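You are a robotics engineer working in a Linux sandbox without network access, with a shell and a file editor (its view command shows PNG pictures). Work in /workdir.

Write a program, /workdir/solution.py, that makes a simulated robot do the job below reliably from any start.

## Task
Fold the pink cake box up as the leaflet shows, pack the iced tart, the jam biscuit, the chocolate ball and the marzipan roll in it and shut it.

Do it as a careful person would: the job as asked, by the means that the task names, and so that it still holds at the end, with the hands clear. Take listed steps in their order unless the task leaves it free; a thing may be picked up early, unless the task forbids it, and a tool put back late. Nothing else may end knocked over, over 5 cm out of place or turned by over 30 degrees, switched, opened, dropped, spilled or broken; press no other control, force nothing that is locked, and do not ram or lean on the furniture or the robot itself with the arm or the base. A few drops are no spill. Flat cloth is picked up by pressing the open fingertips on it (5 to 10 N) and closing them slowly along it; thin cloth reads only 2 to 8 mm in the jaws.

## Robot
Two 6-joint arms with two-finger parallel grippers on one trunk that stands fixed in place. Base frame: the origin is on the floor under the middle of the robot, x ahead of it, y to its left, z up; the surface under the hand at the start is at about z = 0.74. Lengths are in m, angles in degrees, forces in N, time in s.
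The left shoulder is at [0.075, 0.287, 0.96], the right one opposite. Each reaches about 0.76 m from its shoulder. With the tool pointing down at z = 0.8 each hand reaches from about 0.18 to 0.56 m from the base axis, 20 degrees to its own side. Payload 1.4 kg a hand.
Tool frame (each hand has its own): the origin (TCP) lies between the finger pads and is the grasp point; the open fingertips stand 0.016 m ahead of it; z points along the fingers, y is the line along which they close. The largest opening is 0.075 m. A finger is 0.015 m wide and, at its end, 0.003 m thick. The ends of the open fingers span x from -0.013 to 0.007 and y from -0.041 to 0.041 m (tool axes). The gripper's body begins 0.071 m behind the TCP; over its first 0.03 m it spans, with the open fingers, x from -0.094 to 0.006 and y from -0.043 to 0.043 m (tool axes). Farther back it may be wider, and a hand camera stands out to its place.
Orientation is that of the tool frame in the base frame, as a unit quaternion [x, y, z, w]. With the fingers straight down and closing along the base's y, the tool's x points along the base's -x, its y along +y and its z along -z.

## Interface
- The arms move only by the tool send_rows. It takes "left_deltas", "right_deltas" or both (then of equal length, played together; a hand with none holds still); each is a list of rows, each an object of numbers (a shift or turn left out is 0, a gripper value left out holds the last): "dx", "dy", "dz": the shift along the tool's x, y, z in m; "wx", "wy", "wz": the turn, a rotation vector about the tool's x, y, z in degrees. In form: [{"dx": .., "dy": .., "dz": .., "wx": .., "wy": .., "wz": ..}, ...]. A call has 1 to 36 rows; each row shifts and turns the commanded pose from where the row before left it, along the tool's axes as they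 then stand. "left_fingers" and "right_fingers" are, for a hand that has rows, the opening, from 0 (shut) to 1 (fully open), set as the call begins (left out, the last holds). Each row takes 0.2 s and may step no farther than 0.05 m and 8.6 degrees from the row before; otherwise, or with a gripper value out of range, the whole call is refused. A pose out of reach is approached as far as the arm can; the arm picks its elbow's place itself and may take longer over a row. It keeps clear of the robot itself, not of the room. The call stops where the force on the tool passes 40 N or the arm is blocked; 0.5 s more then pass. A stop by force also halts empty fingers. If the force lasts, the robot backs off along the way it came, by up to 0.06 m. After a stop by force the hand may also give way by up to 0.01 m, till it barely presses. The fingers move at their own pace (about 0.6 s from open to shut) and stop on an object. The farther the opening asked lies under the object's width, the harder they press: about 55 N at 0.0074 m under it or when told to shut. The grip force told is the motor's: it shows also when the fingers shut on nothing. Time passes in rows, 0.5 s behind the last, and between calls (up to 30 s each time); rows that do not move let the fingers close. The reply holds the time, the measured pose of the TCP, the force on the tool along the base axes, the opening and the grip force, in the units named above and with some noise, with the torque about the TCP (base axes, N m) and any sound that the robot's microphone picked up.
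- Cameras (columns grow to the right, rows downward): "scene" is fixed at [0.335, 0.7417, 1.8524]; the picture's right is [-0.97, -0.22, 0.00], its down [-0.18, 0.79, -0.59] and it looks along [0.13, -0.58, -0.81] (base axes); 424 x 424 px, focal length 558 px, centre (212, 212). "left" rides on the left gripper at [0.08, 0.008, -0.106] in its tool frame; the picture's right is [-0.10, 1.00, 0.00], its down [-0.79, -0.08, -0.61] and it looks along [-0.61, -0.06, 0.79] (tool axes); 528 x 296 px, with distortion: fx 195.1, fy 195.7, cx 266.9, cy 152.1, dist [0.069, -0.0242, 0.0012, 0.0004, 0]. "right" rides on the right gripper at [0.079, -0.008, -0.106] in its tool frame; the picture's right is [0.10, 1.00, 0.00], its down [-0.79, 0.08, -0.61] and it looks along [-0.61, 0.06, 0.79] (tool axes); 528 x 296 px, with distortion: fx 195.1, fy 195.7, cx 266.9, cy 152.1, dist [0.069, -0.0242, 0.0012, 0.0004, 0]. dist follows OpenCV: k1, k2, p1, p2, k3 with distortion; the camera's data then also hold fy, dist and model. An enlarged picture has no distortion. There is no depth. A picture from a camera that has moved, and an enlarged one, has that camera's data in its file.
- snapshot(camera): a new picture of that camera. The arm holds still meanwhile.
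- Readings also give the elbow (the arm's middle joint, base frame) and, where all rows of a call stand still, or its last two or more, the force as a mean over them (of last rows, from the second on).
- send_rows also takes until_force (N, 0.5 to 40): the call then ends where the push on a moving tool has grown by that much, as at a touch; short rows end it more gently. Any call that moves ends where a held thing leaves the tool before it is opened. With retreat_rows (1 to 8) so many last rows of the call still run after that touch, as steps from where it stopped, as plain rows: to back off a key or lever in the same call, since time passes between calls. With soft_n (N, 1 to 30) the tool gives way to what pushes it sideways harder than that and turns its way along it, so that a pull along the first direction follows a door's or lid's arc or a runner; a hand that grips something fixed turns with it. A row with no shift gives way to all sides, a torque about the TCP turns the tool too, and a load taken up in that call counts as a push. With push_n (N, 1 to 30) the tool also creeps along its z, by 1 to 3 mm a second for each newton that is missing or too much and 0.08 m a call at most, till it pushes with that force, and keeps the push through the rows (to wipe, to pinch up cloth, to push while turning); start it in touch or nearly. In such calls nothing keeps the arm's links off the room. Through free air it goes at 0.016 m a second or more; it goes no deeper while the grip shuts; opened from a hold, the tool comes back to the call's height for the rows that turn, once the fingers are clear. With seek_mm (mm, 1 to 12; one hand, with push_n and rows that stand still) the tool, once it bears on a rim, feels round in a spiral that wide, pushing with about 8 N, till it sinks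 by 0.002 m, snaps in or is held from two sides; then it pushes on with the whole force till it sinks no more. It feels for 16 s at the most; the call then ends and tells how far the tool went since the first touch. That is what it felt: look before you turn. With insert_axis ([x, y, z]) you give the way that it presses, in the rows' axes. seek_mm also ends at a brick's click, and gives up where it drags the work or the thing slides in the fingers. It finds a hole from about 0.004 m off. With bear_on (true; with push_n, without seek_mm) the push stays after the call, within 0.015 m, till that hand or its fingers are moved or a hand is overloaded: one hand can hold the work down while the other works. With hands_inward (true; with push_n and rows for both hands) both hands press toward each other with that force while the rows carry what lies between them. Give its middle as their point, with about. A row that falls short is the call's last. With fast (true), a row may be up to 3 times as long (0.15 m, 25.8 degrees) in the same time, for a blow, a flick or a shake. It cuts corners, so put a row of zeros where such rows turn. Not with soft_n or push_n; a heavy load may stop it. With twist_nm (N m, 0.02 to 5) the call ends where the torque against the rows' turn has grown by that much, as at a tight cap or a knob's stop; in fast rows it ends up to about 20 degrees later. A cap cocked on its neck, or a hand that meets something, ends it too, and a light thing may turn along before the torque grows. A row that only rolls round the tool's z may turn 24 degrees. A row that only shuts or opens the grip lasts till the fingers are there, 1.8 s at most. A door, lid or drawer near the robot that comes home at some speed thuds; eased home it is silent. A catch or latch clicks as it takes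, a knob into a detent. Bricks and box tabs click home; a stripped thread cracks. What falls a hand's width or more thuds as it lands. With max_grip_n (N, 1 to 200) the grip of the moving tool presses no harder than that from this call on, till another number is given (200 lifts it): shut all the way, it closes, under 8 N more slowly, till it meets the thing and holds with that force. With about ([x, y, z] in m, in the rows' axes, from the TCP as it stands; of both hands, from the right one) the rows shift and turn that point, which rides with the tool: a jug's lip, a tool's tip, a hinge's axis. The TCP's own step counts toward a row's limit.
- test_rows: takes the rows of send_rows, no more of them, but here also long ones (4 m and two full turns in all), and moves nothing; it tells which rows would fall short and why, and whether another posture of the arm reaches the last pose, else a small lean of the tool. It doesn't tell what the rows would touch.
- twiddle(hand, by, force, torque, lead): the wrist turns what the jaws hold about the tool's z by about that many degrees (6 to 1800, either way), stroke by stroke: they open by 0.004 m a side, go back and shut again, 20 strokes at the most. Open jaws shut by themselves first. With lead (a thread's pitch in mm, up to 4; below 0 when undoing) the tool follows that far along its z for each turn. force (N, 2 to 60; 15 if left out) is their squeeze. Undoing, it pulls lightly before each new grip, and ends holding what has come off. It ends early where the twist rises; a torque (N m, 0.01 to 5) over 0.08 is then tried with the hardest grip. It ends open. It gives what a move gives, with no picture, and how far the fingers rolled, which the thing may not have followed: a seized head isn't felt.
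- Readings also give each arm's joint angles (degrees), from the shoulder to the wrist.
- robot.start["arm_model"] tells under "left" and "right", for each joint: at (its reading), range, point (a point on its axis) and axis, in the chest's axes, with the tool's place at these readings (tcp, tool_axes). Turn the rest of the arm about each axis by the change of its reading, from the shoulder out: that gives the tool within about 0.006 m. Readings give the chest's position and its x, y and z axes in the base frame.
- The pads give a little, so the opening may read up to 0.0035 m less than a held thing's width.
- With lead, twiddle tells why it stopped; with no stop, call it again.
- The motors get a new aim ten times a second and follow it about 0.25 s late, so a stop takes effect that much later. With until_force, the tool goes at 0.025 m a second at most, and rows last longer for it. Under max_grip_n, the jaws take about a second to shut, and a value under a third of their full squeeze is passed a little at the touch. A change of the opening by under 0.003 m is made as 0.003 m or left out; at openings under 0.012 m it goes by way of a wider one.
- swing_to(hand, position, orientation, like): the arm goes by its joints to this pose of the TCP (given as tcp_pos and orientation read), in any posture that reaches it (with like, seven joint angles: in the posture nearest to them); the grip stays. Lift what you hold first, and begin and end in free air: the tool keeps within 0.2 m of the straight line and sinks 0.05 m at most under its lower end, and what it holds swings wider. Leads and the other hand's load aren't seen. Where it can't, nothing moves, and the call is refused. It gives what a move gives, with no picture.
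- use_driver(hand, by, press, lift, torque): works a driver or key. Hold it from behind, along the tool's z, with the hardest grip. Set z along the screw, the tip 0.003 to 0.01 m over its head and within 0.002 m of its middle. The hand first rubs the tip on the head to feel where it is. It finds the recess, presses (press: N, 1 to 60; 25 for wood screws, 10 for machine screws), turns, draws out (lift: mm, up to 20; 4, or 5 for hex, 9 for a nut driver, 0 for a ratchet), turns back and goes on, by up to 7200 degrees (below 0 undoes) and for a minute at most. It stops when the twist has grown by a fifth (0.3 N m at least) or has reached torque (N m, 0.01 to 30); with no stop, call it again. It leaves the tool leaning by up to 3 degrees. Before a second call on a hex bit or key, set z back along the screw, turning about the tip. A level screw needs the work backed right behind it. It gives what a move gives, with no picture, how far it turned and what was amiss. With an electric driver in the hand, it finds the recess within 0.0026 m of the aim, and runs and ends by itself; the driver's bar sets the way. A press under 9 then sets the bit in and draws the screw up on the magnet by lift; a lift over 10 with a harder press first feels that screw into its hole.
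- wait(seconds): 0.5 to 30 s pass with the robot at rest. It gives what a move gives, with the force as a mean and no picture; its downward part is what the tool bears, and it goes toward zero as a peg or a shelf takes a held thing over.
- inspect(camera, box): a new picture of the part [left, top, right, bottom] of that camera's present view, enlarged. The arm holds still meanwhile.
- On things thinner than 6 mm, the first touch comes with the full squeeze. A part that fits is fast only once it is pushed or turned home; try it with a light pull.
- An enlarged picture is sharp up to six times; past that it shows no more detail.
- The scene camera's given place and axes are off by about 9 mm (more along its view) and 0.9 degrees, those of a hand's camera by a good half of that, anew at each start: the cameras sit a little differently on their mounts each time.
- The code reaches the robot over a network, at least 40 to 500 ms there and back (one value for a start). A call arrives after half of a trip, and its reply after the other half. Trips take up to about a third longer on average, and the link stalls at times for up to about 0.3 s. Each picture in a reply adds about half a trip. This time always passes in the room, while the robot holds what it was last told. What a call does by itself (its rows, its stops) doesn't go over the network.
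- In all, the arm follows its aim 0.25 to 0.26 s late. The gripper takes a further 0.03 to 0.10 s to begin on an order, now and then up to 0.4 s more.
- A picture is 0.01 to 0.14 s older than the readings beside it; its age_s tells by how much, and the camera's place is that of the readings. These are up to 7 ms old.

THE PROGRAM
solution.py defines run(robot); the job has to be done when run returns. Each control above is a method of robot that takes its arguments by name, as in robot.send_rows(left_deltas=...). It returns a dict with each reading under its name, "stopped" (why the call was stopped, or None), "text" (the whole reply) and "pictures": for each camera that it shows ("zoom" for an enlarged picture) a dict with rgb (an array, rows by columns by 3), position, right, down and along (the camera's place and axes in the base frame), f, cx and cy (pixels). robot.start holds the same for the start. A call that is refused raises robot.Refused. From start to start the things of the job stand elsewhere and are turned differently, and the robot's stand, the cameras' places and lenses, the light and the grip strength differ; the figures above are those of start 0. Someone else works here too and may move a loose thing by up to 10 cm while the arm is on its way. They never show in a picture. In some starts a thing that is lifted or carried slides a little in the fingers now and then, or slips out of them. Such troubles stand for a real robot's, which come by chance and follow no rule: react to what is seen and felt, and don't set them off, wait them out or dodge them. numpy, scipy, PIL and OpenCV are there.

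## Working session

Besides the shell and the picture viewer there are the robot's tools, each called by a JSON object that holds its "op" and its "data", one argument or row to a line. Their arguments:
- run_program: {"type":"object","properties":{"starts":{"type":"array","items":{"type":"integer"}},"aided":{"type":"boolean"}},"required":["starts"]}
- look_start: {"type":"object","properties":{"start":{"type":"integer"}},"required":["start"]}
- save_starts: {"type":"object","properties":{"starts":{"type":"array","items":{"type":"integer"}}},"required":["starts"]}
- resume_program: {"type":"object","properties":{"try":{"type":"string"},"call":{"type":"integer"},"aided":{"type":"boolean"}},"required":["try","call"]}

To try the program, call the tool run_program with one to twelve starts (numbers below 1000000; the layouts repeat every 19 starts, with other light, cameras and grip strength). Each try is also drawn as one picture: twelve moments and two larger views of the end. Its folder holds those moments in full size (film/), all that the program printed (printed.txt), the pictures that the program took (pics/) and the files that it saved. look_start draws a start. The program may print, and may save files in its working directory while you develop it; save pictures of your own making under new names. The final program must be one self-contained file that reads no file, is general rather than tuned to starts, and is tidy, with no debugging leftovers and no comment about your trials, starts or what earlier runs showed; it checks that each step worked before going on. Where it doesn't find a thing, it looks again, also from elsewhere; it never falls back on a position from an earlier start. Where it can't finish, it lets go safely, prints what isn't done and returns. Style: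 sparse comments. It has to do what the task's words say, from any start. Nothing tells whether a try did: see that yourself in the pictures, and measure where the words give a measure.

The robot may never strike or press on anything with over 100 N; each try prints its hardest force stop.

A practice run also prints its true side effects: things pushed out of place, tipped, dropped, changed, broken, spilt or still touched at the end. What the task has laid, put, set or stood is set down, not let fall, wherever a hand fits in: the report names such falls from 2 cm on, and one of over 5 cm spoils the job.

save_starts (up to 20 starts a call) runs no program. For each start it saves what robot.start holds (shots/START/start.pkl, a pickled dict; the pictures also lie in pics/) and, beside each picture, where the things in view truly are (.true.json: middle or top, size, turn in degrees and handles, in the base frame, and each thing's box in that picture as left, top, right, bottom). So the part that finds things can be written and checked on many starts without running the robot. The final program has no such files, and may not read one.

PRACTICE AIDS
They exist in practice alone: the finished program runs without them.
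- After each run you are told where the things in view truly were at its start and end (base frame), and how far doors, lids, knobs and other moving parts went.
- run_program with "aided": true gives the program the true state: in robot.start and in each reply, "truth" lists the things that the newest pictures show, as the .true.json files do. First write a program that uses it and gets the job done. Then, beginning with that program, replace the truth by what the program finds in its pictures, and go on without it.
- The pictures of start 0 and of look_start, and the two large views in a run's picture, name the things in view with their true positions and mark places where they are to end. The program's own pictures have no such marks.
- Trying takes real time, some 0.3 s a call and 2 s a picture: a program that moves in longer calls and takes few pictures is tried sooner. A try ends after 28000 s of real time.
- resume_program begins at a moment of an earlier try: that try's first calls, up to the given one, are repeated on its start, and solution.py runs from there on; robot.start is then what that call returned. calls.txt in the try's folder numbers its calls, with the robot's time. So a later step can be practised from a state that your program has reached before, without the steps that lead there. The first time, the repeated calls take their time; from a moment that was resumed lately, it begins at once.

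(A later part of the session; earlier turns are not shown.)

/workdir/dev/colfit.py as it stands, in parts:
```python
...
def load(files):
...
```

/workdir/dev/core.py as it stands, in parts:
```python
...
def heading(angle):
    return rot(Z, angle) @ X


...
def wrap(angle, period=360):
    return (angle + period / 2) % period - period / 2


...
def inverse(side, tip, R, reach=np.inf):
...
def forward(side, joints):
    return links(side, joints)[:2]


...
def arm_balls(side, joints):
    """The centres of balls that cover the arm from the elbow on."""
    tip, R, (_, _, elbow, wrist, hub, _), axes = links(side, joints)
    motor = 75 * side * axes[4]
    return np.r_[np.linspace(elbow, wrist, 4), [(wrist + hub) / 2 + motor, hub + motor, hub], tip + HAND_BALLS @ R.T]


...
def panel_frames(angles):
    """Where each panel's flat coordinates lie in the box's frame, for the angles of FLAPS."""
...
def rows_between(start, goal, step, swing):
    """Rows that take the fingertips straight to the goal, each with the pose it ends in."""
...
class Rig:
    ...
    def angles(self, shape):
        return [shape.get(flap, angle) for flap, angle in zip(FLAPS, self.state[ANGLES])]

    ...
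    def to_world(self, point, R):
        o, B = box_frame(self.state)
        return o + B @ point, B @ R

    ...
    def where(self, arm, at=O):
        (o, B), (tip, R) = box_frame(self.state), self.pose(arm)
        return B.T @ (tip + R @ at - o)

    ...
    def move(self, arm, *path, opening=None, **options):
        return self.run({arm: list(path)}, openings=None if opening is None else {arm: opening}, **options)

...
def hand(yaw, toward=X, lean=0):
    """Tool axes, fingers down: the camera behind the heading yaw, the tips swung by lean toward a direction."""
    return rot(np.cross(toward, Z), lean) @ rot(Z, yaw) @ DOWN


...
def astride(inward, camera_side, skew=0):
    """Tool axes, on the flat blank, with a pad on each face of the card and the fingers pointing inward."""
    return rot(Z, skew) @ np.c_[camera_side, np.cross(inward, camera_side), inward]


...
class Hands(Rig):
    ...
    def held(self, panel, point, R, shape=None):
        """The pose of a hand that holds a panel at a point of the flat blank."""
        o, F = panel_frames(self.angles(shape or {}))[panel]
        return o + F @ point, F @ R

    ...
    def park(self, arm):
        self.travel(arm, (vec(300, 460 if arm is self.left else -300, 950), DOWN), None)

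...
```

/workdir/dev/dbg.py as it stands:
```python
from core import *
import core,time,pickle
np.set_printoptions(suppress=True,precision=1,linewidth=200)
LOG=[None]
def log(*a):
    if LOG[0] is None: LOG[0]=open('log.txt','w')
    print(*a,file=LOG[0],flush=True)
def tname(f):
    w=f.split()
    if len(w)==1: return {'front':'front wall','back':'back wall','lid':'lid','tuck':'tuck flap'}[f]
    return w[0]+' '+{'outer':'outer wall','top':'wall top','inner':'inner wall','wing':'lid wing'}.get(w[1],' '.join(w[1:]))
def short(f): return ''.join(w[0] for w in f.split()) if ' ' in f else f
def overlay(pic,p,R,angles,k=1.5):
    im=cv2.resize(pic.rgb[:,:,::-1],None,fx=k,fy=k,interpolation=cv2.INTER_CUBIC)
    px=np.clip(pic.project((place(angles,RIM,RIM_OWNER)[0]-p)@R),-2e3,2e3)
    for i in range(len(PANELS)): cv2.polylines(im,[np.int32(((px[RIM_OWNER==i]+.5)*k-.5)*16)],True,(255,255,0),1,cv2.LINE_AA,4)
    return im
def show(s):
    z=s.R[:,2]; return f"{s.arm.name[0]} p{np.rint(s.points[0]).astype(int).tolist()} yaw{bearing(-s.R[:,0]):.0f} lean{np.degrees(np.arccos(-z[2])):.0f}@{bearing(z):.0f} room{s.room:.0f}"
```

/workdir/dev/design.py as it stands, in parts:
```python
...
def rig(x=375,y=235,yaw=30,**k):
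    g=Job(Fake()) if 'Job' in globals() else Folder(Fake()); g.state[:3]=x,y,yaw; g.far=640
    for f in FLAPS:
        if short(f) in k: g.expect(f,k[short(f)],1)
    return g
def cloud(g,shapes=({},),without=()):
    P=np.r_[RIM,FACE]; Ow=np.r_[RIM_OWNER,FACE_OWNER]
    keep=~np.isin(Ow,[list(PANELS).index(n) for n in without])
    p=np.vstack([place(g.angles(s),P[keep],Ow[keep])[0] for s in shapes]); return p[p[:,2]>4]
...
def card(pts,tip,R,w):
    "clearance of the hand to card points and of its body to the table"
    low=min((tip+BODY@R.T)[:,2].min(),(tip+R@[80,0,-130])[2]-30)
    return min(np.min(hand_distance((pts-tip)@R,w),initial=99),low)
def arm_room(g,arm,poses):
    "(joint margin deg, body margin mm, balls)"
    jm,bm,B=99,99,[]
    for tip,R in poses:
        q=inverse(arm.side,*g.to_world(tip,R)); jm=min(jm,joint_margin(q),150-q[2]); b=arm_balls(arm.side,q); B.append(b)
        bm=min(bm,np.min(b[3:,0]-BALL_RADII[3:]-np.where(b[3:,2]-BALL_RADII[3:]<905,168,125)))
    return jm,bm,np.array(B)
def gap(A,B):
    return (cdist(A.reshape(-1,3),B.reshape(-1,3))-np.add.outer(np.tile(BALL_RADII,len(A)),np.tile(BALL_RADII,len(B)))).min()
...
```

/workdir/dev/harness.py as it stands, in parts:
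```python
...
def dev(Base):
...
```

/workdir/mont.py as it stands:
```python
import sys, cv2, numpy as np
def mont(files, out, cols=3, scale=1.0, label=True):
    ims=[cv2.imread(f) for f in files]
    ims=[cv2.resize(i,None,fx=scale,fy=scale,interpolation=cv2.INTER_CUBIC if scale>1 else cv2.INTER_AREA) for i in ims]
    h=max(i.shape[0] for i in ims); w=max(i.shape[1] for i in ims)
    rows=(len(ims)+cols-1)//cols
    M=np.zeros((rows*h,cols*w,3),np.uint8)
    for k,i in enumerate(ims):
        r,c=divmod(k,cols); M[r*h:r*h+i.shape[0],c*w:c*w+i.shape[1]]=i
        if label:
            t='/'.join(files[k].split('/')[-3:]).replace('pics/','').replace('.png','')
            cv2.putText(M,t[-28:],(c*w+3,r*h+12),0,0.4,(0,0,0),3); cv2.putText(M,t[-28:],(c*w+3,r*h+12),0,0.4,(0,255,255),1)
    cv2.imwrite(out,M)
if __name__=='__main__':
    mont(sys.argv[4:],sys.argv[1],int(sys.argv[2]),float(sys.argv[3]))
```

View /workdir/tmp/m.jpg

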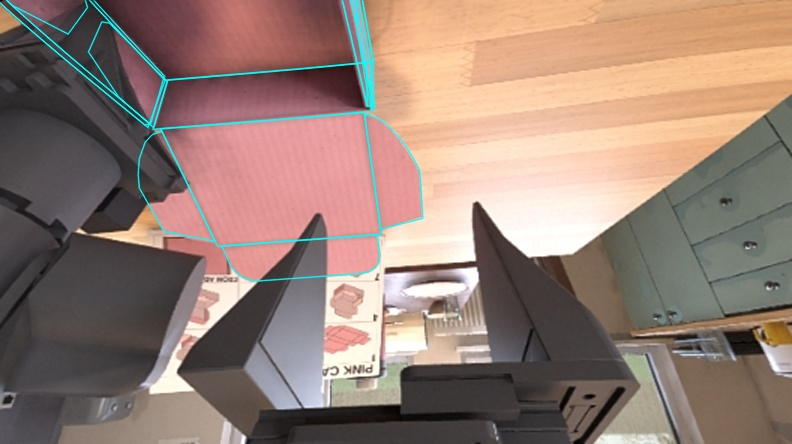

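```bash
cd /workdir/dev && cat > w1.py <<'E'
from design import *
import sys
BOXA=dict(front=88,back=88,lfe=90,lbe=90,rfe=90,rbe=90,ro=90,rt=90,ri=90,lo=90,lt=90,li=90)
def ev(g,arm,flap,point,A,sched,hold,extra={}):
    jm,bm,cm,gp=(99,0),99,99,199
    for phi,lid in sched:
        sh={flap:phi,'lid':lid,**extra}; tip,R=g.held(flap,point,A,sh)
        w=g.to_world(tip,R); q=inverse(arm.side,*w)
        if np.linalg.norm(forward(arm.side,q)[0]-w[0])>1: return None
        m=np.minimum(q-JOINT_RANGE[:,0],JOINT_RANGE[:,1]-q); jm=min(jm,(round(m.min()),int(m.argmin())+1))
        if jm[0]<3: return None
        b=arm_balls(arm.side,q); bm=min(bm,np.min(b[3:,0]-BALL_RADII[3:]-np.where(b[3:,2]-BALL_RADII[3:]<905,168,125)))
        gp=min(gp,gap(b[None],hold))
    if bm<0 or gp<0: return None
    for phi,lid in sched:
        sh={flap:phi,'lid':lid,**extra}; tip,R=g.held(flap,point,A,sh)
        cm=min(cm,card(cloud(g,[sh],[flap]),tip,R,1.5))
    return jm,round(bm),round(cm),round(gp)
if __name__=='__main__':
  for pose in [(350,130,0),(400,130,45),(350,110,60),(400,110,60),(340,100,90),(380,100,90),(420,100,90)]:
    g=rig(*pose,**BOXA); L,R=g.left,g.right
    hp=(vec(-40,0,2),hand(-pose[2],-X,0)); hp=(vec(-58,0,30),hand(-90,X,0)) if pose[2]>20 else (vec(-30,-88,20),hand(0,X,15))
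    jm,bm,hold=arm_room(g,R,[hp]); print('==',pose,'hold',round(jm),round(bm))
    for flap in('left wing','right wing','tuck'):
        res=[]
        s=-1 if 'right' in flap else 1
        for skew,cam,l0,l1 in product(range(-75,76,15),(1,-1),(-55,-40),(-70,-55,-40,-20,0)):
            if flap=='tuck':
                A=astride(-X,cam*Y,skew); edge=vec(269.5,-55*np.sign(skew),0) if abs(skew)<50 else vec(256,-75*np.sign(skew),0); top=130; ex={'left wing':88,'right wing':88}
            else:
                A=astride(-s*Y,cam*X,skew); edge=vec(198 if s*skew<0 else 160,125.5*s,0); top=150; ex={}
            pt=edge+14*A[:,2]
            r=ev(g,L,flap,pt,A,[(top*t,l0+(l1-l0)*t) for t in np.linspace(0,1,5)],hold,ex)
            if r: res.append((min(r[0][0],r[1]/2,r[2]*3+9,r[3]/2),skew,cam,l0,l1,r))
        print('  ',flap,*[f'{x[1:5]} J{x[5][0][1]}:{x[5][0][0]} b{x[5][1]} c{x[5][2]} g{x[5][3]};' for x in sorted(res,reverse=True)[:3]])
E
time python3 w1.py
```

```text
== (350, 130, 0) hold 53 21
   left wing
   right wing
   tuck
== (400, 130, 45) hold 26 99
   left wing
   right wing
   tuck (60, 1, -55, -70) J5:18 b99 c-14 g2; (75, 1, -40, -70) J4:6 b99 c-24 g5; (75, 1, -55, -70) J4:6 b99 c-24 g10;
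== (350, 110, 60) hold 36 65
   left wing (-75, -1, -40, -40) J4:6 b88 c-18 g70; (-75, -1, -55, -40) J4:6 b67 c-18 g70;
   right wing
   tuck (60, 1, -55, -70) J4:14 b59 c-14 g2;
== (400, 110, 60) hold 29 99
   left wing
   right wing
   tuck (60, 1, -55, -70) J4:21 b99 c-14 g4;
== (340, 100, 90) hold 32 73
   left wing
   right wing
   tuck (60, 1, -40, -55) J3:17 b34 c-14 g3; (60, 1, -40, -70) J3:17 b64 c-14 g9; (60, 1, -55, -55) J3:17 b34 c-14 g3;
== (380, 100, 90) hold 23 99
   left wing (-75, -1, -40, -70) J4:16 b2 c-18 g120;
   right wing
   tuck (60, 1, -40, -55) J4:20 b70 c-14 g3; (60, 1, -40, -70) J3:26 b99 c-14 g9; (60, 1, -55, -55) J4:20 b70 c-14 g3;
== (420, 100, 90) hold -6 99
   left wing (-75, -1, -40, -70) J4:11 b42 c-18 g120;
   right wing
   tuck (60, 1, -40, -40) J4:5 b99 c-14 g9; (60, 1, -40, -55) J4:23 b99 c-14 g3; (60, 1, -40, -70) J4:34 b99 c-14 g9;
real	0m3.423s
user	0m3.459s
sys	0m0.076s
```

```bash
cd /workdir/dev && cat > w2.py <<'E'
from design import *
BOXA=dict(front=88,back=88,lfe=90,lbe=90,rfe=90,rbe=90,ro=90,rt=90,ri=90,lo=90,lt=90,li=90)
def kin(g,arm,poses,need=6):
    jm,bm,B=(99,0),99,[]
    for tip,R in poses:
        w=g.to_world(tip,R); q=inverse(arm.side,*w)
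        m=np.minimum(q-JOINT_RANGE[:,0],JOINT_RANGE[:,1]-q); jm=min(jm,(round(m.min()),int(m.argmin())+1))
        if jm[0]<need: return None
        b=arm_balls(arm.side,q); B.append(b); bm=min(bm,np.min(b[3:,0]-BALL_RADII[3:]-np.where(b[3:,2]-BALL_RADII[3:]<905,168,125)))
        if bm<5: return None
    return jm,round(bm),np.array(B)
def grips(g,arm,flap,cands,shapes,without,w=1.5):
    res=[]
    cl=[cloud(g,[sh],without) for sh in shapes]
    for key,pt,A in cands:
        poses=[g.held(flap,pt,A,sh) for sh in shapes]; k=kin(g,arm,poses)
        if not k: continue
        c=min(card(p,*pose,w) for p,pose in zip(cl,poses))
        res.append((min(k[0][0],k[1]/2,3*c+6),key,f'J{k[0][1]}:{k[0][0]} b{k[1]} c{c:.0f}',k[2]))
    return sorted(res,key=lambda r:-r[0])
def sweeps(g,arm,flap,pt,base,top,hold,turns=(0,),start=-10,leans=(0,20,35,50,65,80)):
    angs=np.linspace(start,top,5); shapes=[{**base,flap:a} for a in angs]
    tips=[g.on(flap,pt,sh) for sh in shapes]; cl=[cloud(g,[sh],[flap]) for sh in shapes]
    own=[cloud(g,[sh],[p for p in PANELS if p!=flap]) for sh in shapes]; res=[]
    for yaw,to,lean,t in product(range(-180,180,30),range(-180,180,15),leans,turns):
        if lean==0 and to: continue
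        poses=[(p,rot(Z,t*k/4)@hand(yaw,heading(to),lean)) for k,p in enumerate(tips)]; k=kin(g,arm,poses,10)
        if not k: continue
        d=gap(k[2],hold)
        if d<10: continue
        c=min(card(p,*pose,0) for p,pose in zip(cl,poses)); o=min(card(p,*pose,0) for p,pose in zip(own,poses))
        res.append((min(k[0][0],k[1]/2,2*c+4,d/2,3*o+20),(yaw,to,lean,t),f'J{k[0][1]}:{k[0][0]} b{k[1]} c{c:.0f} o{o:.0f} g{d:.0f}',k[2]))
    return sorted(res,key=lambda r:-r[0])
def pr(n,r,m=3): print('  ',n,*[f'{x[0]:.0f} {x[1]} {x[2]};' for x in r[:m]])
if __name__=='__main__':
  for pose in [(330,140,15),(340,150,30),(370,150,30),(340,150,45)]:
   for lam in (-25,0):
    g=rig(*pose,**BOXA); L,R=g.left,g.right; print('==',pose,lam)
    c=[((sk,cam),vec(110.7+70,70,0),astride(-Y,cam*X,sk)) for sk in range(-45,31,15) for cam in(1,-1)]
    r=grips(g,L,'lid',c,[{'lid':-50},{'lid':lam},{'lid':lam,'tuck':140}],['lid','left wing']); pr('U1',r)
    if not r: continue
    hold=r[0][3][1:2]
    pr('U2',sweeps(g,R,'tuck',vec(223.5+34,-45,-4),{'lid':lam},140,hold))
    pr('U3',sweeps(g,R,'right wing',vec(170,-82.4-34,-4),{'lid':lam,'tuck':85},150,hold,(0,-30,-60),leans=(35,50,65,80)))
    c=[((sk,cam,v),vec(252,v,0),astride(-X,cam*Y,sk)) for sk in range(-90,31,15) for cam in(1,-1) for v in(-55,-30)]
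    r=grips(g,R,'tuck',c,[{'lid':lam,'tuck':t,'right wing':90} for t in(75,90)],['tuck']); r=[x for x in r if gap(x[3],hold)>10]; pr('U4',r)
    if r: pr('U5',sweeps(g,L,'left wing',vec(170,82.4+34,-4),{'lid':lam,'tuck':80,'right wing':90},150,r[0][3][:1],(0,30,60),leans=(35,50,65,80)))
E
time python3 w2.py
```

```text
== (330, 140, 15) -25
   U1
== (330, 140, 15) 0
   U1
== (340, 150, 30) -25
   U1 17 (-30, 1) J4:17 b94 c10; 11 (-15, 1) J5:11 b88 c12; 9 (-15, -1) J5:9 b99 c1;
   U2 16 (0, 0, 65, 0) J3:50 b99 c24 o-1 g69; 16 (0, 0, 50, 0) J3:22 b99 c21 o-1 g71; 16 (90, 0, 50, 0) J3:31 b99 c22 o-1 g57;
   U3 18 (0, 0, 65, 0) J4:56 b99 c9 o-1 g71; 18 (30, 45, 65, -30) J5:50 b99 c10 o-1 g91; 17 (120, 45, 80, 0) J4:20 b83 c13 o-1 g127;
   U4 43 (0, -1, -55) J6:43 b88 c20; 41 (-15, -1, -30) J6:41 b92 c22; 40 (-15, -1, -55) J6:40 b99 c16;
   U5 13 (90, -105, 50, 0) J6:20 b63 c9 o-2 g54; 13 (90, -105, 65, 0) J5:24 b64 c5 o-2 g69; 13 (30, -90, 50, 30) J3:13 b49 c8 o-2 g50;
== (340, 150, 30) 0
   U1 17 (-30, 1) J4:17 b73 c10; 11 (-15, 1) J5:11 b51 c12; 9 (-15, -1) J5:9 b87 c1;
   U2 17 (0, 0, 65, 0) J5:61 b68 c23 o-1 g73; 16 (0, 0, 50, 0) J3:44 b78 c20 o-1 g75; 16 (0, 0, 80, 0) J4:32 b45 c23 o-1 g70;
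   U3 15 (-30, 60, 80, -30) J4:16 b82 c17 o-2 g121; 14 (-90, 75, 50, 0) J6:15 b99 c13 o-2 g125; 14 (60, 30, 80, 0) J4:17 b44 c5 o-2 g106;
   U4 15 (-75, -1, -55) J4:15 b99 c4; 14 (-45, 1, -55) J4:14 b99 c5; 13 (-60, 1, -55) J4:21 b99 c2;
   U5 7 (0, -135, 50, 60) J4:10 b60 c2 o1 g110; 7 (30, -105, 50, 30) J3:16 b60 c2 o-3 g110; 7 (60, -75, 50, 0) J3:14 b44 c2 o-3 g110;
== (370, 150, 30) -25
   U1 15 (-30, 1) J4:15 b99 c10; 8 (-15, -1) J5:8 b99 c1; 7 (-15, 1) J6:7 b99 c12;
   U2 16 (0, 0, 65, 0) J3:43 b99 c24 o-1 g69; 16 (90, 0, 50, 0) J3:22 b99 c22 o-1 g57; 15 (-60, -15, 80, 0) J4:40 b99 c14 o-2 g40;
   U3 18 (0, 0, 65, 0) J4:59 b99 c9 o-1 g71; 18 (30, 45, 65, -30) J5:49 b99 c10 o-1 g91; 17 (120, 45, 80, 0) J4:24 b99 c13 o-1 g127;
   U4 42 (0, -1, -55) J3:42 b99 c20; 40 (-15, -1, -30) J6:40 b99 c22; 38 (-15, -1, -55) J6:38 b99 c16;
   U5 13 (-30, -75, 80, 0) J4:14 b48 c5 o-2 g52; 13 (-30, -90, 65, 30) J3:15 b40 c7 o-2 g40; 13 (90, -105, 50, 0) J6:17 b93 c9 o-2 g54;
== (370, 150, 30) 0
   U1 13 (-30, 1) J6:13 b99 c10; 8 (-15, -1) J5:8 b99 c1; -8 (-30, -1) J4:6 b99 c-5;
   U2 17 (0, 0, 65, 0) J3:61 b94 c23 o-1 g73; 16 (0, 0, 50, 0) J3:37 b99 c20 o-1 g75; 16 (0, 0, 80, 0) J4:34 b71 c23 o-1 g70;
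   U3 15 (-30, 60, 80, -30) J4:20 b99 c17 o-2 g121; 15 (-60, 30, 80, 0) J4:18 b99 c17 o-2 g121; 14 (-30, 45, 80, -30) J4:17 b82 c18 o-2 g112;
   U4 18 (-45, 1, -55) J4:18 b99 c5; 15 (-75, -1, -55) J5:15 b99 c4; 13 (-60, 1, -55) J4:26 b99 c2;
   U5 13 (0, -120, 50, 60) J3:13 b53 c4 o-1 g107; 13 (30, -90, 50, 30) J3:13 b53 c4 o-2 g107; 10 (0, -60, 50, 30) J3:10 b21 c4 o-3 g86;
== (340, 150, 45) -25
   U1 7 (-15, -1) J5:7 b51 c1; -8 (-30, -1) J5:17 b59 c-5; -10 (-45, -1) J4:20 b75 c-5;
   U2 16 (0, 0, 65, 0) J3:46 b99 c24 o-1 g70; 16 (0, 0, 50, 0) J3:16 b99 c21 o-1 g73; 16 (90, 0, 50, 0) J3:33 b99 c22 o-1 g58;
   U3 18 (0, 0, 65, 0) J4:58 b99 c9 o-1 g72; 18 (30, 45, 65, -30) J5:39 b99 c10 o-1 g92; 17 (-90, 0, 50, 0) J6:26 b99 c18 o-1 g106;
   U4 38 (15, -1, -55) J6:38 b84 c18; 36 (0, -1, -30) J6:36 b85 c28; 34 (15, -1, -30) J3:35 b69 c26;
   U5 9 (30, -60, 35, 0) J3:16 b24 c2 o-3 g32; 8 (60, -90, 35, 0) J6:21 b36 c2 o-3 g18; 8 (0, -150, 35, 60) J6:21 b73 c2 o-3 g18;
== (340, 150, 45) 0
   U1 -8 (-30, -1) J3:14 b33 c-5; -10 (-45, -1) J4:20 b44 c-5;
   U2 17 (0, 0, 65, 0) J3:61 b91 c23 o-1 g67; 16 (0, 0, 50, 0) J3:42 b99 c20 o-1 g67; 16 (0, 0, 80, 0) J4:30 b70 c23 o-1 g69;
   U3 15 (-60, 30, 80, 0) J4:26 b99 c17 o-2 g121; 15 (120, 30, 80, 0) J4:15 b66 c12 o-2 g121; 14 (-90, 60, 65, 0) J3:18 b99 c12 o-2 g122;
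   U4 22 (-45, 1, -55) J4:25 b99 c5; 18 (-60, -1, -55) J5:18 b99 c6; 18 (-60, -1, -30) J4:18 b99 c7;
   U5 7 (-150, 0, 50, 0) J3:26 b17 c4 o-3 g13; 4 (-150, -15, 35, 0) J3:21 b12 c-0 o-4 g44; 3 (-120, -30, 35, 0) J3:19 b19 c-1 o-4 g43;
real	0m30.873s
user	0m30.872s
sys	0m0.080s
```

```bash
cd /workdir && ls runs/001*/pics runs/002*/pics pics 2>/dev/null | head -50
```

```text
pics:

runs/002_start0/pics:
000_left.json
000_left.png
000_right.json
000_right.png
000_scene.json
000_scene.png
001_zoom.json
001_zoom.png
002_zoom.json
002_zoom.png
003_zoom.json
003_zoom.png
004_zoom.json
004_zoom.png
005_zoom.json
005_zoom.png
006_zoom.json
006_zoom.png
007_zoom.json
007_zoom.png
```

```bash
cd /workdir && python3 mont.py tmp/m.jpg 4 0.7 runs/002_start0/pics/*zoom.png
```

```text
(no output)
```

View /workdir/tmp/m.jpg

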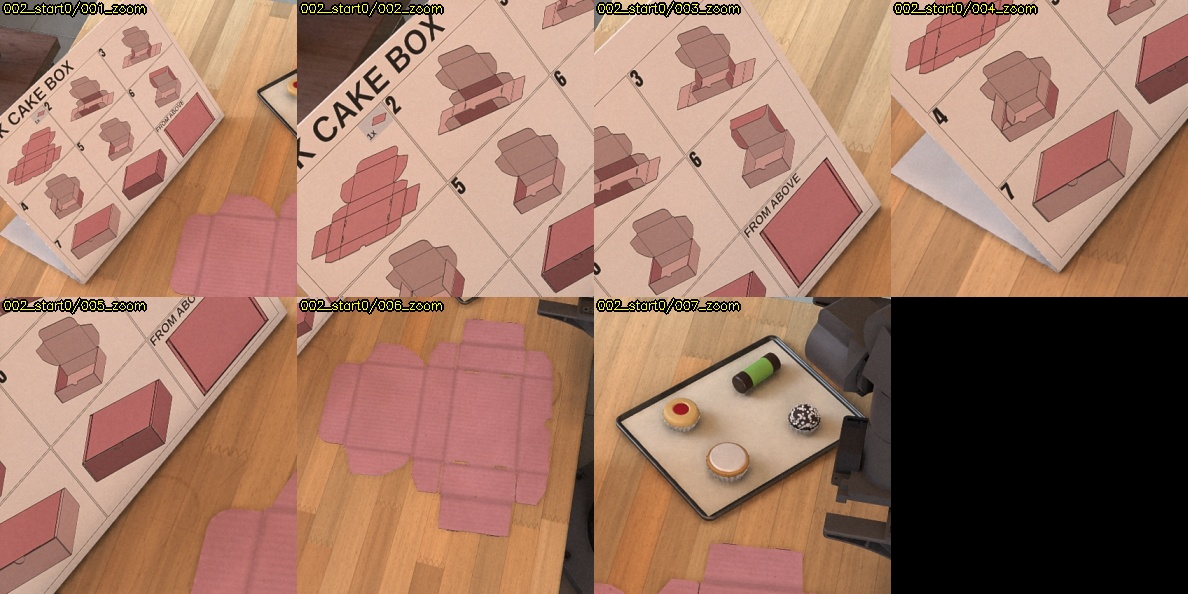

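```bash
cd /workdir/dev && cat > w3.py <<'E'
from w2 import *
def sweeps(g,arm,flap,edge,inw,base,top,hold,turns=(0,),start=-8,leans=(0,20,35,50,65,80)):
    angs=np.linspace(start,top,6); shapes=[{**base,flap:a} for a in angs]
    Fs=[panel_frames(g.angles(sh))[flap] for sh in shapes]; cl=[cloud(g,[sh],[flap]) for sh in shapes]; res=[]
    for to,lean,t in product(range(-180,180,15),leans,turns):
        if lean==0 and to: continue
        tips=[]
        for k,(o,F) in enumerate(Fs):
            z=F.T@rot(Z,t*k/5)@hand(0,heading(to),lean)[:,2]; a,b=z@inw,z[2]
            if b<-max(0.25,1.1*a) or a<-0.8: break
            tips.append(o+F@(edge+11*inw+Z*(-4+11*min(0,b)/max(a,0.45))))
        if len(tips)<6: continue
        for yaw in range(-180,180,30):
            poses=[(p,rot(Z,t*k/5)@hand(yaw,heading(to),lean)) for k,p in enumerate(tips)]; k=kin(g,arm,poses,10)
            if not k: continue
            d=gap(k[2],hold)
            if d<10: continue
            c=min(card(p,*pose,0) for p,pose in zip(cl,poses))
            res.append((min(k[0][0],k[1]/2,2*c+4,d/2),(yaw,to,lean,t),f'J{k[0][1]}:{k[0][0]} b{k[1]} c{c:.0f} g{d:.0f}',k[2]))
    return sorted(res,key=lambda r:-r[0])
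def wing(g,arm,s,base,hold,top=150): return sweeps(g,arm,('left' if s>0 else 'right')+' wing',vec(175,125.5*s,0),-s*Y,base,top,hold,(0,30*s,60*s),leans=(20,35,50,65,80))
if __name__=='__main__':
  for pose in [(360,140,0),(350,140,15),(360,150,30),(400,150,15)]:
   for lam in (-20,0):
    g=rig(*pose,**BOXA); L,R=g.left,g.right; print('==',pose,lam)
    c=[((sk,cam),vec(110.7+s,70,0),astride(-Y,cam*X,sk)) for sk in range(-45,31,15) for cam in(1,-1) for s in(75,)]
    r=grips(g,L,'lid',c,[{'lid':-40},{'lid':lam},{'lid':lam,'tuck':140}],['lid','left wing']); pr('U1',r,2)
    if r:
      hold=r[0][3][1:2]
      pr('U2',sweeps(g,R,'tuck',vec(269.5,-45,0),-X,{'lid':lam},140,hold),2)
      pr('U3',wing(g,R,-1,{'lid':lam,'tuck':85},hold),2)
    c=[((sk,cam,v),vec(252,v,0),astride(-X,cam*Y,sk)) for sk in range(-90,31,15) for cam in(1,-1) for v in(-55,-30)]
    r=grips(g,R,'tuck',c,[{'lid':lam,'tuck':t,'right wing':90} for t in(75,90)],['tuck']); pr('U4',r,2)
    if r: pr('U5',wing(g,L,1,{'lid':lam,'tuck':80,'right wing':90},r[0][3][:1]),2)
    c=[((sk,cam,v),vec(250,v,0),astride(-X,cam*Y,sk)) for sk in range(-15,91,15) for cam in(1,-1) for v in(60,)]
    r=grips(g,L,'tuck',c,[{'lid':-45},{'lid':lam}],['tuck']); pr('S1',r,2)
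    if r: pr('S2',wing(g,R,-1,{'lid':lam},r[0][3][1:]),2)
    c=[((sk,cam,v),vec(250,v,0),astride(-X,cam*Y,sk)) for sk in range(-90,1,15) for cam in(1,-1) for v in(-60,)]
    r=grips(g,R,'tuck',c,[{'lid':lam,'right wing':90}],['tuck']); pr('S3',r,2)
    if r: pr('S4',wing(g,L,1,{'lid':lam,'right wing':90},r[0][3][:1]),2)
E
time python3 w3.py
```

```text
== (360, 140, 0) -20
   U1
   U4 38 (-45, -1, -30) J4:38 b85 c18; 36 (-30, -1, -30) J6:49 b73 c18;
   U5 27 (-90, -60, 65, 0) J5:27 b99 c15 g69; 26 (30, -75, 50, 30) J3:36 b99 c11 g69;
   S1
   S3 23 (-90, -1, -60) J5:23 b99 c20; 22 (-75, -1, -60) J5:22 b99 c17;
   S4 35 (0, -75, 35, 60) J4:39 b99 c16 g100; 34 (-60, -75, 50, 30) J5:38 b99 c15 g106;
== (360, 140, 0) 0
   U1
   U4 1 (-75, 1, -55) J4:8 b97 c-2; -10 (-90, 1, -55) J6:11 b99 c-5;
   U5 31 (90, -75, 50, 0) J6:37 b99 c13 g114; 26 (90, -60, 50, 0) J6:29 b99 c11 g112;
   S1
   S3 41 (-60, -1, -60) J5:41 b99 c15; 39 (-45, -1, -60) J3:39 b99 c17;
   S4 31 (90, -75, 50, 0) J6:37 b99 c14 g137; 29 (90, -60, 50, 0) J6:29 b99 c14 g136;
== (350, 140, 15) -20
   U1 9 (-15, 1) J4:9 b99 c10; 6 (-30, 1) J4:6 b99 c7;
   U2 30 (120, 75, 50, 0) J3:30 b99 c15 g116; 23 (120, 90, 65, 0) J3:23 b99 c13 g118;
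   U3 38 (0, 60, 65, -60) J6:38 b83 c19 g106; 36 (0, 60, 65, -30) J5:44 b96 c16 g107;
   U4 42 (-30, -1, -30) J6:42 b84 c18; 39 (-45, -1, -30) J4:39 b99 c18;
   U5 25 (0, -75, 50, 30) J3:25 b93 c11 g62; 22 (90, -90, 50, 0) J6:27 b99 c9 g89;
   S1
   S3 10 (-90, -1, -60) J5:10 b99 c20;
   S4 33 (-60, -75, 50, 0) J3:41 b99 c15 g121; 32 (-30, -75, 35, 60) J3:35 b99 c14 g77;
== (350, 140, 15) 0
   U1 9 (-15, 1) J4:9 b99 c10; 6 (-30, 1) J4:6 b99 c7;
   U2 46 (90, 60, 50, 0) J3:52 b99 c21 g113; 39 (90, 75, 50, 0) J3:39 b99 c18 g117;
   U3 32 (0, 75, 65, -60) J5:32 b66 c16 g114; 31 (0, 60, 65, -30) J3:45 b73 c14 g107;
   U4 10 (-90, -1, -55) J4:10 b99 c2; 10 (-60, 1, -55) J4:10 b99 c2;
   U5 19 (90, -90, 65, 0) J5:23 b94 c8 g118; 18 (60, -105, 50, 30) J6:18 b99 c13 g114;
   S1
   S3 32 (-60, -1, -60) J5:32 b99 c15; 19 (-75, -1, -60) J5:19 b99 c17;
   S4 22 (0, -75, 35, 60) J3:26 b76 c9 g101; 22 (0, -60, 35, 60) J3:26 b73 c9 g90;
== (360, 150, 30) -20
   U1 16 (-30, 1) J6:16 b99 c7; 15 (-45, 1) J6:15 b99 c4;
   U2
   U3 30 (0, 60, 65, -30) J3:30 b99 c16 g106; 30 (0, 60, 65, -60) J3:30 b99 c19 g105;
   U4 40 (0, -1, -30) J6:42 b81 c29; 40 (0, -1, -55) J6:40 b91 c20;
   U5 18 (90, -105, 50, 0) J6:18 b82 c8 g46; 16 (0, -120, 50, 60) J3:17 b65 c6 g36;
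   S1 9 (75, 1, 60) J5:9 b99 c17; 7 (60, -1, 60) J4:7 b99 c11;
   S2 36 (60, 60, 65, -60) J5:36 b99 c19 g78; 35 (30, 60, 65, -60) J5:35 b99 c19 g82;
   S3
== (360, 150, 30) 0
   U1 14 (-30, 1) J6:14 b94 c7; 12 (-45, 1) J6:12 b93 c4;
   U2 29 (90, 60, 50, 0) J3:29 b99 c21 g112; 26 (120, 75, 65, 0) J6:26 b99 c14 g119;
   U3 32 (-30, 60, 65, -30) J5:33 b99 c14 g119; 31 (0, 60, 65, -30) J5:34 b99 c14 g106;
   U4 16 (-75, -1, -55) J5:16 b99 c4; 16 (-45, 1, -55) J4:16 b99 c5;
   U5 12 (0, -120, 50, 60) J3:12 b44 c4 g110; 12 (30, -90, 50, 30) J3:12 b44 c4 g110;
   S1 9 (75, 1, 60) J5:9 b99 c17; 7 (60, -1, 60) J4:7 b99 c11;
   S2 37 (90, 60, 65, -30) J5:37 b99 c17 g96; 35 (30, 60, 65, -60) J5:35 b90 c17 g71;
   S3
== (400, 150, 15) -20
   U1
   U4 44 (-15, -1, -30) J6:44 b99 c22; 43 (-15, -1, -55) J6:43 b99 c16;
   U5 24 (0, -75, 65, 30) J5:24 b96 c12 g62; 22 (90, -90, 50, 0) J6:26 b99 c9 g59;
   S1
   S3 8 (-90, -1, -60) J5:8 b99 c20;
   S4 35 (0, -75, 35, 60) J6:37 b99 c16 g100; 35 (-90, -75, 50, 30) J3:35 b99 c16 g108;
== (400, 150, 15) 0
   U1
   U4 16 (15, -1, -55) J5:23 b32 c18; 14 (-15, -1, -55) J4:15 b27 c16;
   U5 17 (0, -75, 65, 30) J3:19 b73 c7 g39; 17 (90, -90, 65, 0) J5:23 b99 c8 g34;
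   S1
   S3 18 (-75, -1, -60) J5:18 b99 c17; 10 (-90, -1, -60) J5:10 b99 c20;
   S4 27 (-90, -60, 50, 0) J3:29 b99 c11 g119; 27 (-90, -75, 50, 30) J3:29 b99 c11 g90;
real	0m25.660s
user	0m25.534s
sys	0m0.091s
```

```bash
cd /workdir && ls shots/0 shots/0/pics; python3 mont.py tmp/m.jpg 3 0.9 $(for i in 0 1 2 3 4 5 6 7 8 9 10 11; do echo shots/$i/pics/000_right.png; done); python3 - <<'E'
import json,glob,numpy as np
for i in range(19):
    T={}
    for f in glob.glob(f'shots/{i}/pics/*.true.json'):
        d=json.load(open(f)); d=d if isinstance(d,list) else d.get('things',d)
        for t in d: T[t['name']]=t
    if i==0: print(T['cake sheet'],T['marzipan roll'])
    print(i,*[f"{n.split()[1][:4]}({T[n]['centre'][0]*1e3:.0f},{T[n]['centre'][1]*1e3:.0f}"+(f",{T[n]['yaw']:.0f})" if n in('cake sheet','marzipan roll') else ')') for n in('cake sheet','iced tart','jam biscuit','chocolate ball','marzipan roll') if n in T])
E
```

```text
shots/0:
pics
start.pkl

shots/0/pics:
000_left.json
000_left.png
000_left.true.json
000_right.json
000_right.png
000_right.true.json
000_scene.json
000_scene.png
000_scene.true.json
{'name': 'cake sheet', 'centre': [0.483, -0.23, 0.744], 'size': [0.2, 0.26, 0.008], 'yaw': -41.0, 'tilt': 0, 'foot_top_z': [0.74, 0.748], 'box': [79, 113, 198, 202]} {'name': 'marzipan roll', 'centre': [0.48, -0.307, 0.756], 'size': [0.026, 0.066, 0.025], 'yaw': -35.0, 'tilt': 0, 'foot_top_z': [0.744, 0.769], 'box': [93, 164, 130, 183]}
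0 shee(483,-230,-41) tart(486,-153) bisc(558,-216) ball(407,-244) roll(480,-307,-35)
1 tart(561,-219) bisc(465,-213) ball(568,-99) roll(472,-93,-177)
2 tart(441,-298) bisc(407,-208) ball(553,-255) roll(519,-166,117)
3 tart(476,-259) bisc(394,-209) ball(539,-158) roll(458,-107,154)
4 shee(353,-266,-14) tart(321,-196) bisc(414,-219) ball(292,-313) roll(386,-336,-8)
5 shee(578,-306,103) tart(530,-366) bisc(509,-273) ball(647,-340) roll(626,-246,109)
6 shee(352,-159,-98) tart(419,-120) bisc(405,-215) ball(300,-103) roll(286,-198,-92)
7 shee(314,-255,-88) tart(373,-206) bisc(376,-302) ball(253,-209) roll(256,-305,-82)
8 shee(389,-232,-125) tart(466,-228) bisc(410,-306) ball(368,-158) roll(312,-237,-119)
9 shee(266,-185,2) tart(216,-127) bisc(312,-123) ball(221,-247) roll(317,-243,8)
10 tart(414,-267) bisc(336,-211) ball(484,-170) roll(406,-114,150)
11 tart(547,-304) bisc(453,-323) ball(522,-186) roll(428,-206,-162)
12 tart(492,-210) bisc(405,-170) ball(542,-101) roll(455,-61,161)
13 tart(468,-179) bisc(536,-247) ball(384,-265) roll(452,-332,-39)
14 tart(373,-64) bisc(468,-50) ball(391,-183) roll(486,-169,14)
15 shee(345,-246,-36) tart(341,-169) bisc(419,-226) ball(271,-266) roll(348,-323,-30)
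16 shee(565,-167,95) tart(510,-220) bisc(501,-125) ball(629,-209) roll(620,-114,101)
17 shee(400,-181,-33) tart(392,-104) bisc(472,-156) ball(327,-205) roll(408,-257,-27)
18 tart(513,-247) bisc(465,-163) ball(617,-187) roll(569,-104,126)
```

View /workdir/tmp/m.jpg

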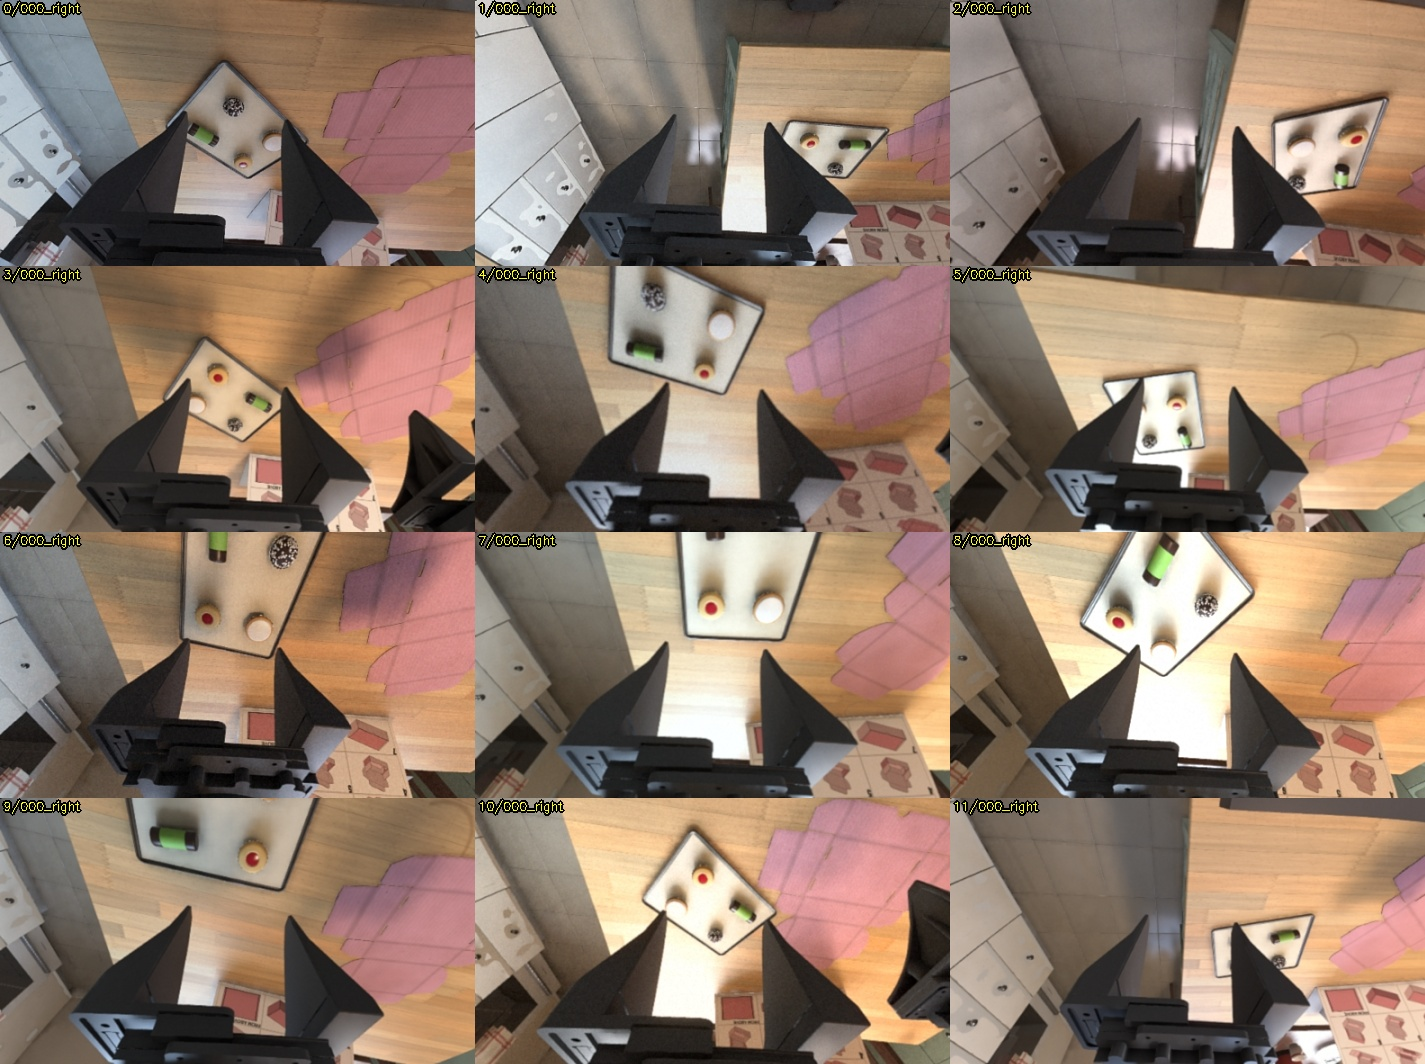

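```bash
cd /workdir/dev && cat > p1.py <<'E'
from w2 import *
import json,glob
def truth(i):
    T={}
    for f in glob.glob(f'/workdir/shots/{i}/pics/*.true.json'):
        d=json.load(open(f)); d=d if isinstance(d,list) else d.get('things',d)
        for t in d: T[t['name']]=t
    return T
def m(p,h,lean):
    R=hand(h,heading(h),lean); out=[]
    for z in(748,830):
        q=inverse(-1,vec(*p[:2],z),R); b=arm_balls(-1,q); mm=np.minimum(q-JOINT_RANGE[:,0],JOINT_RANGE[:,1]-q)
        out.append((min(mm.min(),np.min(b[3:,0]-BALL_RADII[3:]-np.where(b[3:,2]-BALL_RADII[3:]<905,168,125))/2),h,lean,int(mm.argmin())+1))
    return min(out)
if __name__=='__main__':
  for i in range(19):
    T=truth(i); s=''
    for n in('iced tart','jam biscuit','chocolate ball','marzipan roll'):
        p=np.array(T[n]['centre'])*1e3; hs=range(-120,131,10) if 'roll' not in n else [wrap(T[n]['yaw']+90),wrap(T[n]['yaw']-90)]
        b=max(m(p,h,25) for h in hs)
        if b[0]<20: s+=f' {n}: {b[0]:.0f} h{b[1]:.0f} J{b[3]} | '+str([(l,round(max(m(p,h,l) for h in hs)[0])) for l in(12,32,40)])
    if s: print(i,s)
  for pose in[(345,137,20),(330,137,20),(320,140,35)]:
    g=rig(*pose,**BOXA,lid=-50,lw=15); pts=cloud(g); s=''
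    for sp,h,w in(((-24,30),0,56),((30,43),0,50),((24,-38),0,62),((-24,-32),90,34)):
      for lean in(20,25,32):
        R=hand(h,heading(h),lean); k=kin(g,g.right,[(vec(*sp,z),R) for z in(6,95)],-50); s+=f' {k and k[0]} c{card(pts,vec(*sp,6),R,w):.0f}'
      s+=' |'
    print(pose,s)
E
python3 p1.py
```

```text
5  chocolate ball: -8 h0 J3 | [(12, -18), (32, 23), (40, 42)] marzipan roll: 13 h19 J3 | [(12, -18), (32, 33), (40, 48)]
6  marzipan roll: -15 h-2 J3 | [(12, -3), (32, -20), (40, -24)]
7  chocolate ball: 9 h-70 J6 | [(12, 11), (32, 8), (40, 9)] marzipan roll: -29 h8 J3 | [(12, -18), (32, -34), (40, -38)]
8  marzipan roll: 7 h-29 J3 | [(12, 16), (32, 2), (40, -1)]
9  iced tart: -10 h70 J3 | [(12, -8), (32, -10), (40, -6)] chocolate ball: -7 h-70 J6 | [(12, -5), (32, -7), (40, -7)]
15  chocolate ball: 18 h70 J3 | [(12, 20), (32, 17), (40, 16)]
16  chocolate ball: 8 h10 J3 | [(12, -18), (32, 30), (40, 47)] marzipan roll: -18 h11 J3 | [(12, -18), (32, 22), (40, 40)]
18  chocolate ball: 15 h10 J3 | [(12, -18), (32, 34), (40, 50)]
(345, 137, 20)  (22, 3) c8 None c6 None c-1 | (-18, 3) c-6 (-9, 3) c-1 (18, 3) c-2 | (25, 3) c-1 (36, 3) c-2 (47, 3) c-2 | (35, 4) c1 (40, 4) c1 (47, 4) c-0 |
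(330, 137, 20)  None c8 None c6 None c-1 | (-18, 3) c-6 (2, 3) c-1 (22, 3) c-2 | (30, 3) c-1 (39, 3) c-2 (50, 3) c-2 | (37, 4) c1 (42, 4) c1 (49, 4) c-0 |
(320, 140, 35)  None c8 None c6 None c-1 | (-5, 3) c-6 (17, 3) c-1 (33, 3) c-2 | (29, 3) c-1 (39, 3) c-2 (52, 3) c-2 | (29, 4) c1 (32, 4) c1 (36, 4) c-0 |
```

```bash
cd /workdir/dev && cat colchk.py colfit5.py | cut -c1-260; sed -n 1,22p colfit.py | cut -c1-260; ls -la ../runs/*/*.pkl | head -20 | cut -c24-
```

```text
from colfit import *
bd,fr,body,bfree=load(['dev/col1.pkl'])
c=lambda a,b:(np.linalg.norm(arm_balls(1,a)[:,None]-arm_balls(-1,b),axis=2)-BALL_RADII[:,None]-BALL_RADII).min()
print(np.percentile([c(*x) for x in bd],[1,5,25,50,75,95,99,100]),np.percentile([c(*x) for x in fr],[0,1,5,10,25,50]))
print(np.percentile([(arm_balls(*x)[3:,0]).min() for x in body],[25,50,75,90,95,99,100]))
from colfit import *
bd,fr,body,bfree=load(['dev/col1.pkl'])
def pre2(L):
    out=pre(L)
    for (o,R),s in zip(out,(1,-1)): R[:,:,:,1]*=s if MIRROR==0 else 1
    return out
for MIRROR in (1,0):
  B,F=pre2(bd),pre2(fr)
  own=[1,1,1,1,2,2,2,4,4,4,4,4,4,4,4]
  x0=np.array([[0,0,0,45],[0,0,90,30],[0,0,170,30],[0,0,252,38],[-45,0,70,35],[0,0,75,30],[-40,0,20,25],[-44,0,-160,32],[-44,0,-110,35],[-50,45,-80,25],[-50,-45,-80,25],[85,0,-130,22],[35,0,-120,15],[-10,38,-20,15],[-10,-38,-20,15]],float)
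  def clr(x,D,full=False):
    x=x.reshape(-1,4); P=[o[:,own]+np.einsum('nkij,kj->nki',R[:,own],x[:,:3]) for o,R in D]
    d=np.linalg.norm(P[0][:,:,None]-P[1][:,None],axis=-1)-x[:,3][:,None]-x[:,3]
    return d if full else d.min((1,2))
  x=x0.ravel(); print(np.percentile(clr(x,B),[1,5,25,50,75,95,99]),np.sort(clr(x,F))[:8])
  for w in (2,0.6,0.25):
    res=lambda x:np.r_[clr(x,B),np.minimum(clr(x,F),0),(x-x0.ravel())*w]
    x=least_squares(res,x,loss='soft_l1',f_scale=6,max_nfev=25).x
  c=clr(x,B); print(np.percentile(c,[1,5,25,50,75,95,99]),np.sort(clr(x,F))[:8])
  d=clr(x,B,True).reshape(len(c),-1).argmin(1); n=np.bincount(d,minlength=len(own)**2).reshape(len(own),-1)
  print(np.c_[own,x.reshape(-1,4).round(),n.sum(0)+n.sum(1)].astype(int).tolist())
import sys; sys.path.insert(0,'/workdir/dev')
from dbg import *
import re
from scipy.optimize import least_squares
def frames(side,joints):
    q=np.radians(joints); out=heading(-side*joints[0]); across=np.cross(Z,out)
    link=lambda a: out*np.sin(a)+Z*np.cos(a)
    F=lambda p,a:(p,np.c_[link(a+np.pi/2),across*side,link(a)])
    pitch=q[1]+q[2]+q[3]; p2=shoulder(side)+20*out; p3=p2+UPPER_ARM*link(q[1]); p4=p3+FOREARM*link(q[1]+q[2]-ELBOW_BEND); p5=p4+74*link(pitch)
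    lean=side*(q[4]-np.pi/2); x0,z=link(pitch+np.pi/2),link(pitch)*np.cos(lean)+across*np.sin(lean)
    tip,R=forward(side,joints)
    fr=[F(p2,q[1]),F(p3,q[1]+q[2]-ELBOW_BEND),F(p4,pitch),(p5,np.c_[x0,np.cross(z,x0)*side,z]),(tip,R*[1,side,1])]
    return np.array([f[0] for f in fr]),np.array([f[1] for f in fr])
def segd(a,b,c,d):
    u=b-a;v=d-c;w=a-c
    A=(u*u).sum(-1)+1e-6;B=(u*v).sum(-1);C=(v*v).sum(-1)+1e-6;D=(u*w).sum(-1);E=(v*w).sum(-1)
    s=np.clip((B*E-C*D)/(A*C-B*B+1e-6),0,1); t=np.clip((B*s+E)/C,0,1); s=np.clip((B*t-D)/A,0,1)
    return np.linalg.norm(w+u*s[...,None]-v*t[...,None],axis=-1)
def load(files):
    bd=[];fr=[];body=[];bfree=[]
    for f in files:
      for Q,m,t in pickle.load(open(f,'rb')):
t   141831 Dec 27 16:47 ../runs/008_start0/D.pkl
t 15084939 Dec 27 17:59 ../runs/017_start0/data.pkl
t 15084750 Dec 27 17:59 ../runs/017_start17/data.pkl
t 15084783 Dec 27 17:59 ../runs/017_start7/data.pkl
t  4696910 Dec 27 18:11 ../runs/018_start0/ck_front.pkl
t  4696499 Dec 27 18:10 ../runs/018_start0/ck_placed.pkl
t  4979452 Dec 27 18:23 ../runs/020_start0/col.pkl
t  4696969 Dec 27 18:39 ../runs/021_start0/ck_front.pkl
t  4696034 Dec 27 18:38 ../runs/021_start0/ck_placed.pkl
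t  4696697 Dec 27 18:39 ../runs/021_start9/ck_front.pkl
t  4696591 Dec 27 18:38 ../runs/021_start9/ck_placed.pkl
t  4696055 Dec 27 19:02 ../runs/026_start0/ck_front.pkl
t  4696055 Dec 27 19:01 ../runs/026_start0/ck_pinched.pkl
t  4697137 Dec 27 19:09 ../runs/027_start0/ck_back.pkl
t  4697153 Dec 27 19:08 ../runs/027_start0/ck_pin.pkl
t  4697156 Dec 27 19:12 ../runs/028_start0/ck_back.pkl
t  4697178 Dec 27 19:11 ../runs/028_start0/ck_pin.pkl
t  4697144 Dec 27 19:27 ../runs/031_start0/ck_posed.pkl
t  4697137 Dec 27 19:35 ../runs/032_start0/ck_ears.pkl
t  4697180 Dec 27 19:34 ../runs/032_start0/ck_pin.pkl
```

```bash
cd /workdir && cat > solution.py <<'E'
import sys; sys.path.insert(0,'/workdir/dev')
from harness import *
import re
@guard
def run(robot):
    g=dev(Folder)(robot); L,R=g.left,g.right
    g.park(L); g.move(R,(vec(380,-200,900),DOWN)); out=[]
    for h,lean in((0,25),(0,10),(40,25),(80,25),(-60,20)):
      for y in(-380,-300,-220,-140,-60,20,100,170):
        Rr=hand(h,heading(h),lean); xs=np.arange(400,140,-8); poses=[R.sent,(vec(400,y,860),Rr)]+[(vec(x,y,750),Rr) for x in xs]
        rows=[rows_between(a,b,9999,999)[0][0] for a,b in zip(poses,poses[1:])]
        t=robot.test_rows(right_deltas=rows)['text']; out.append((h,lean,y,t))
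    pickle.dump(out,open('body.pkl','wb')); log(out[2][3][:900])
E
```

```text
(no output)
```

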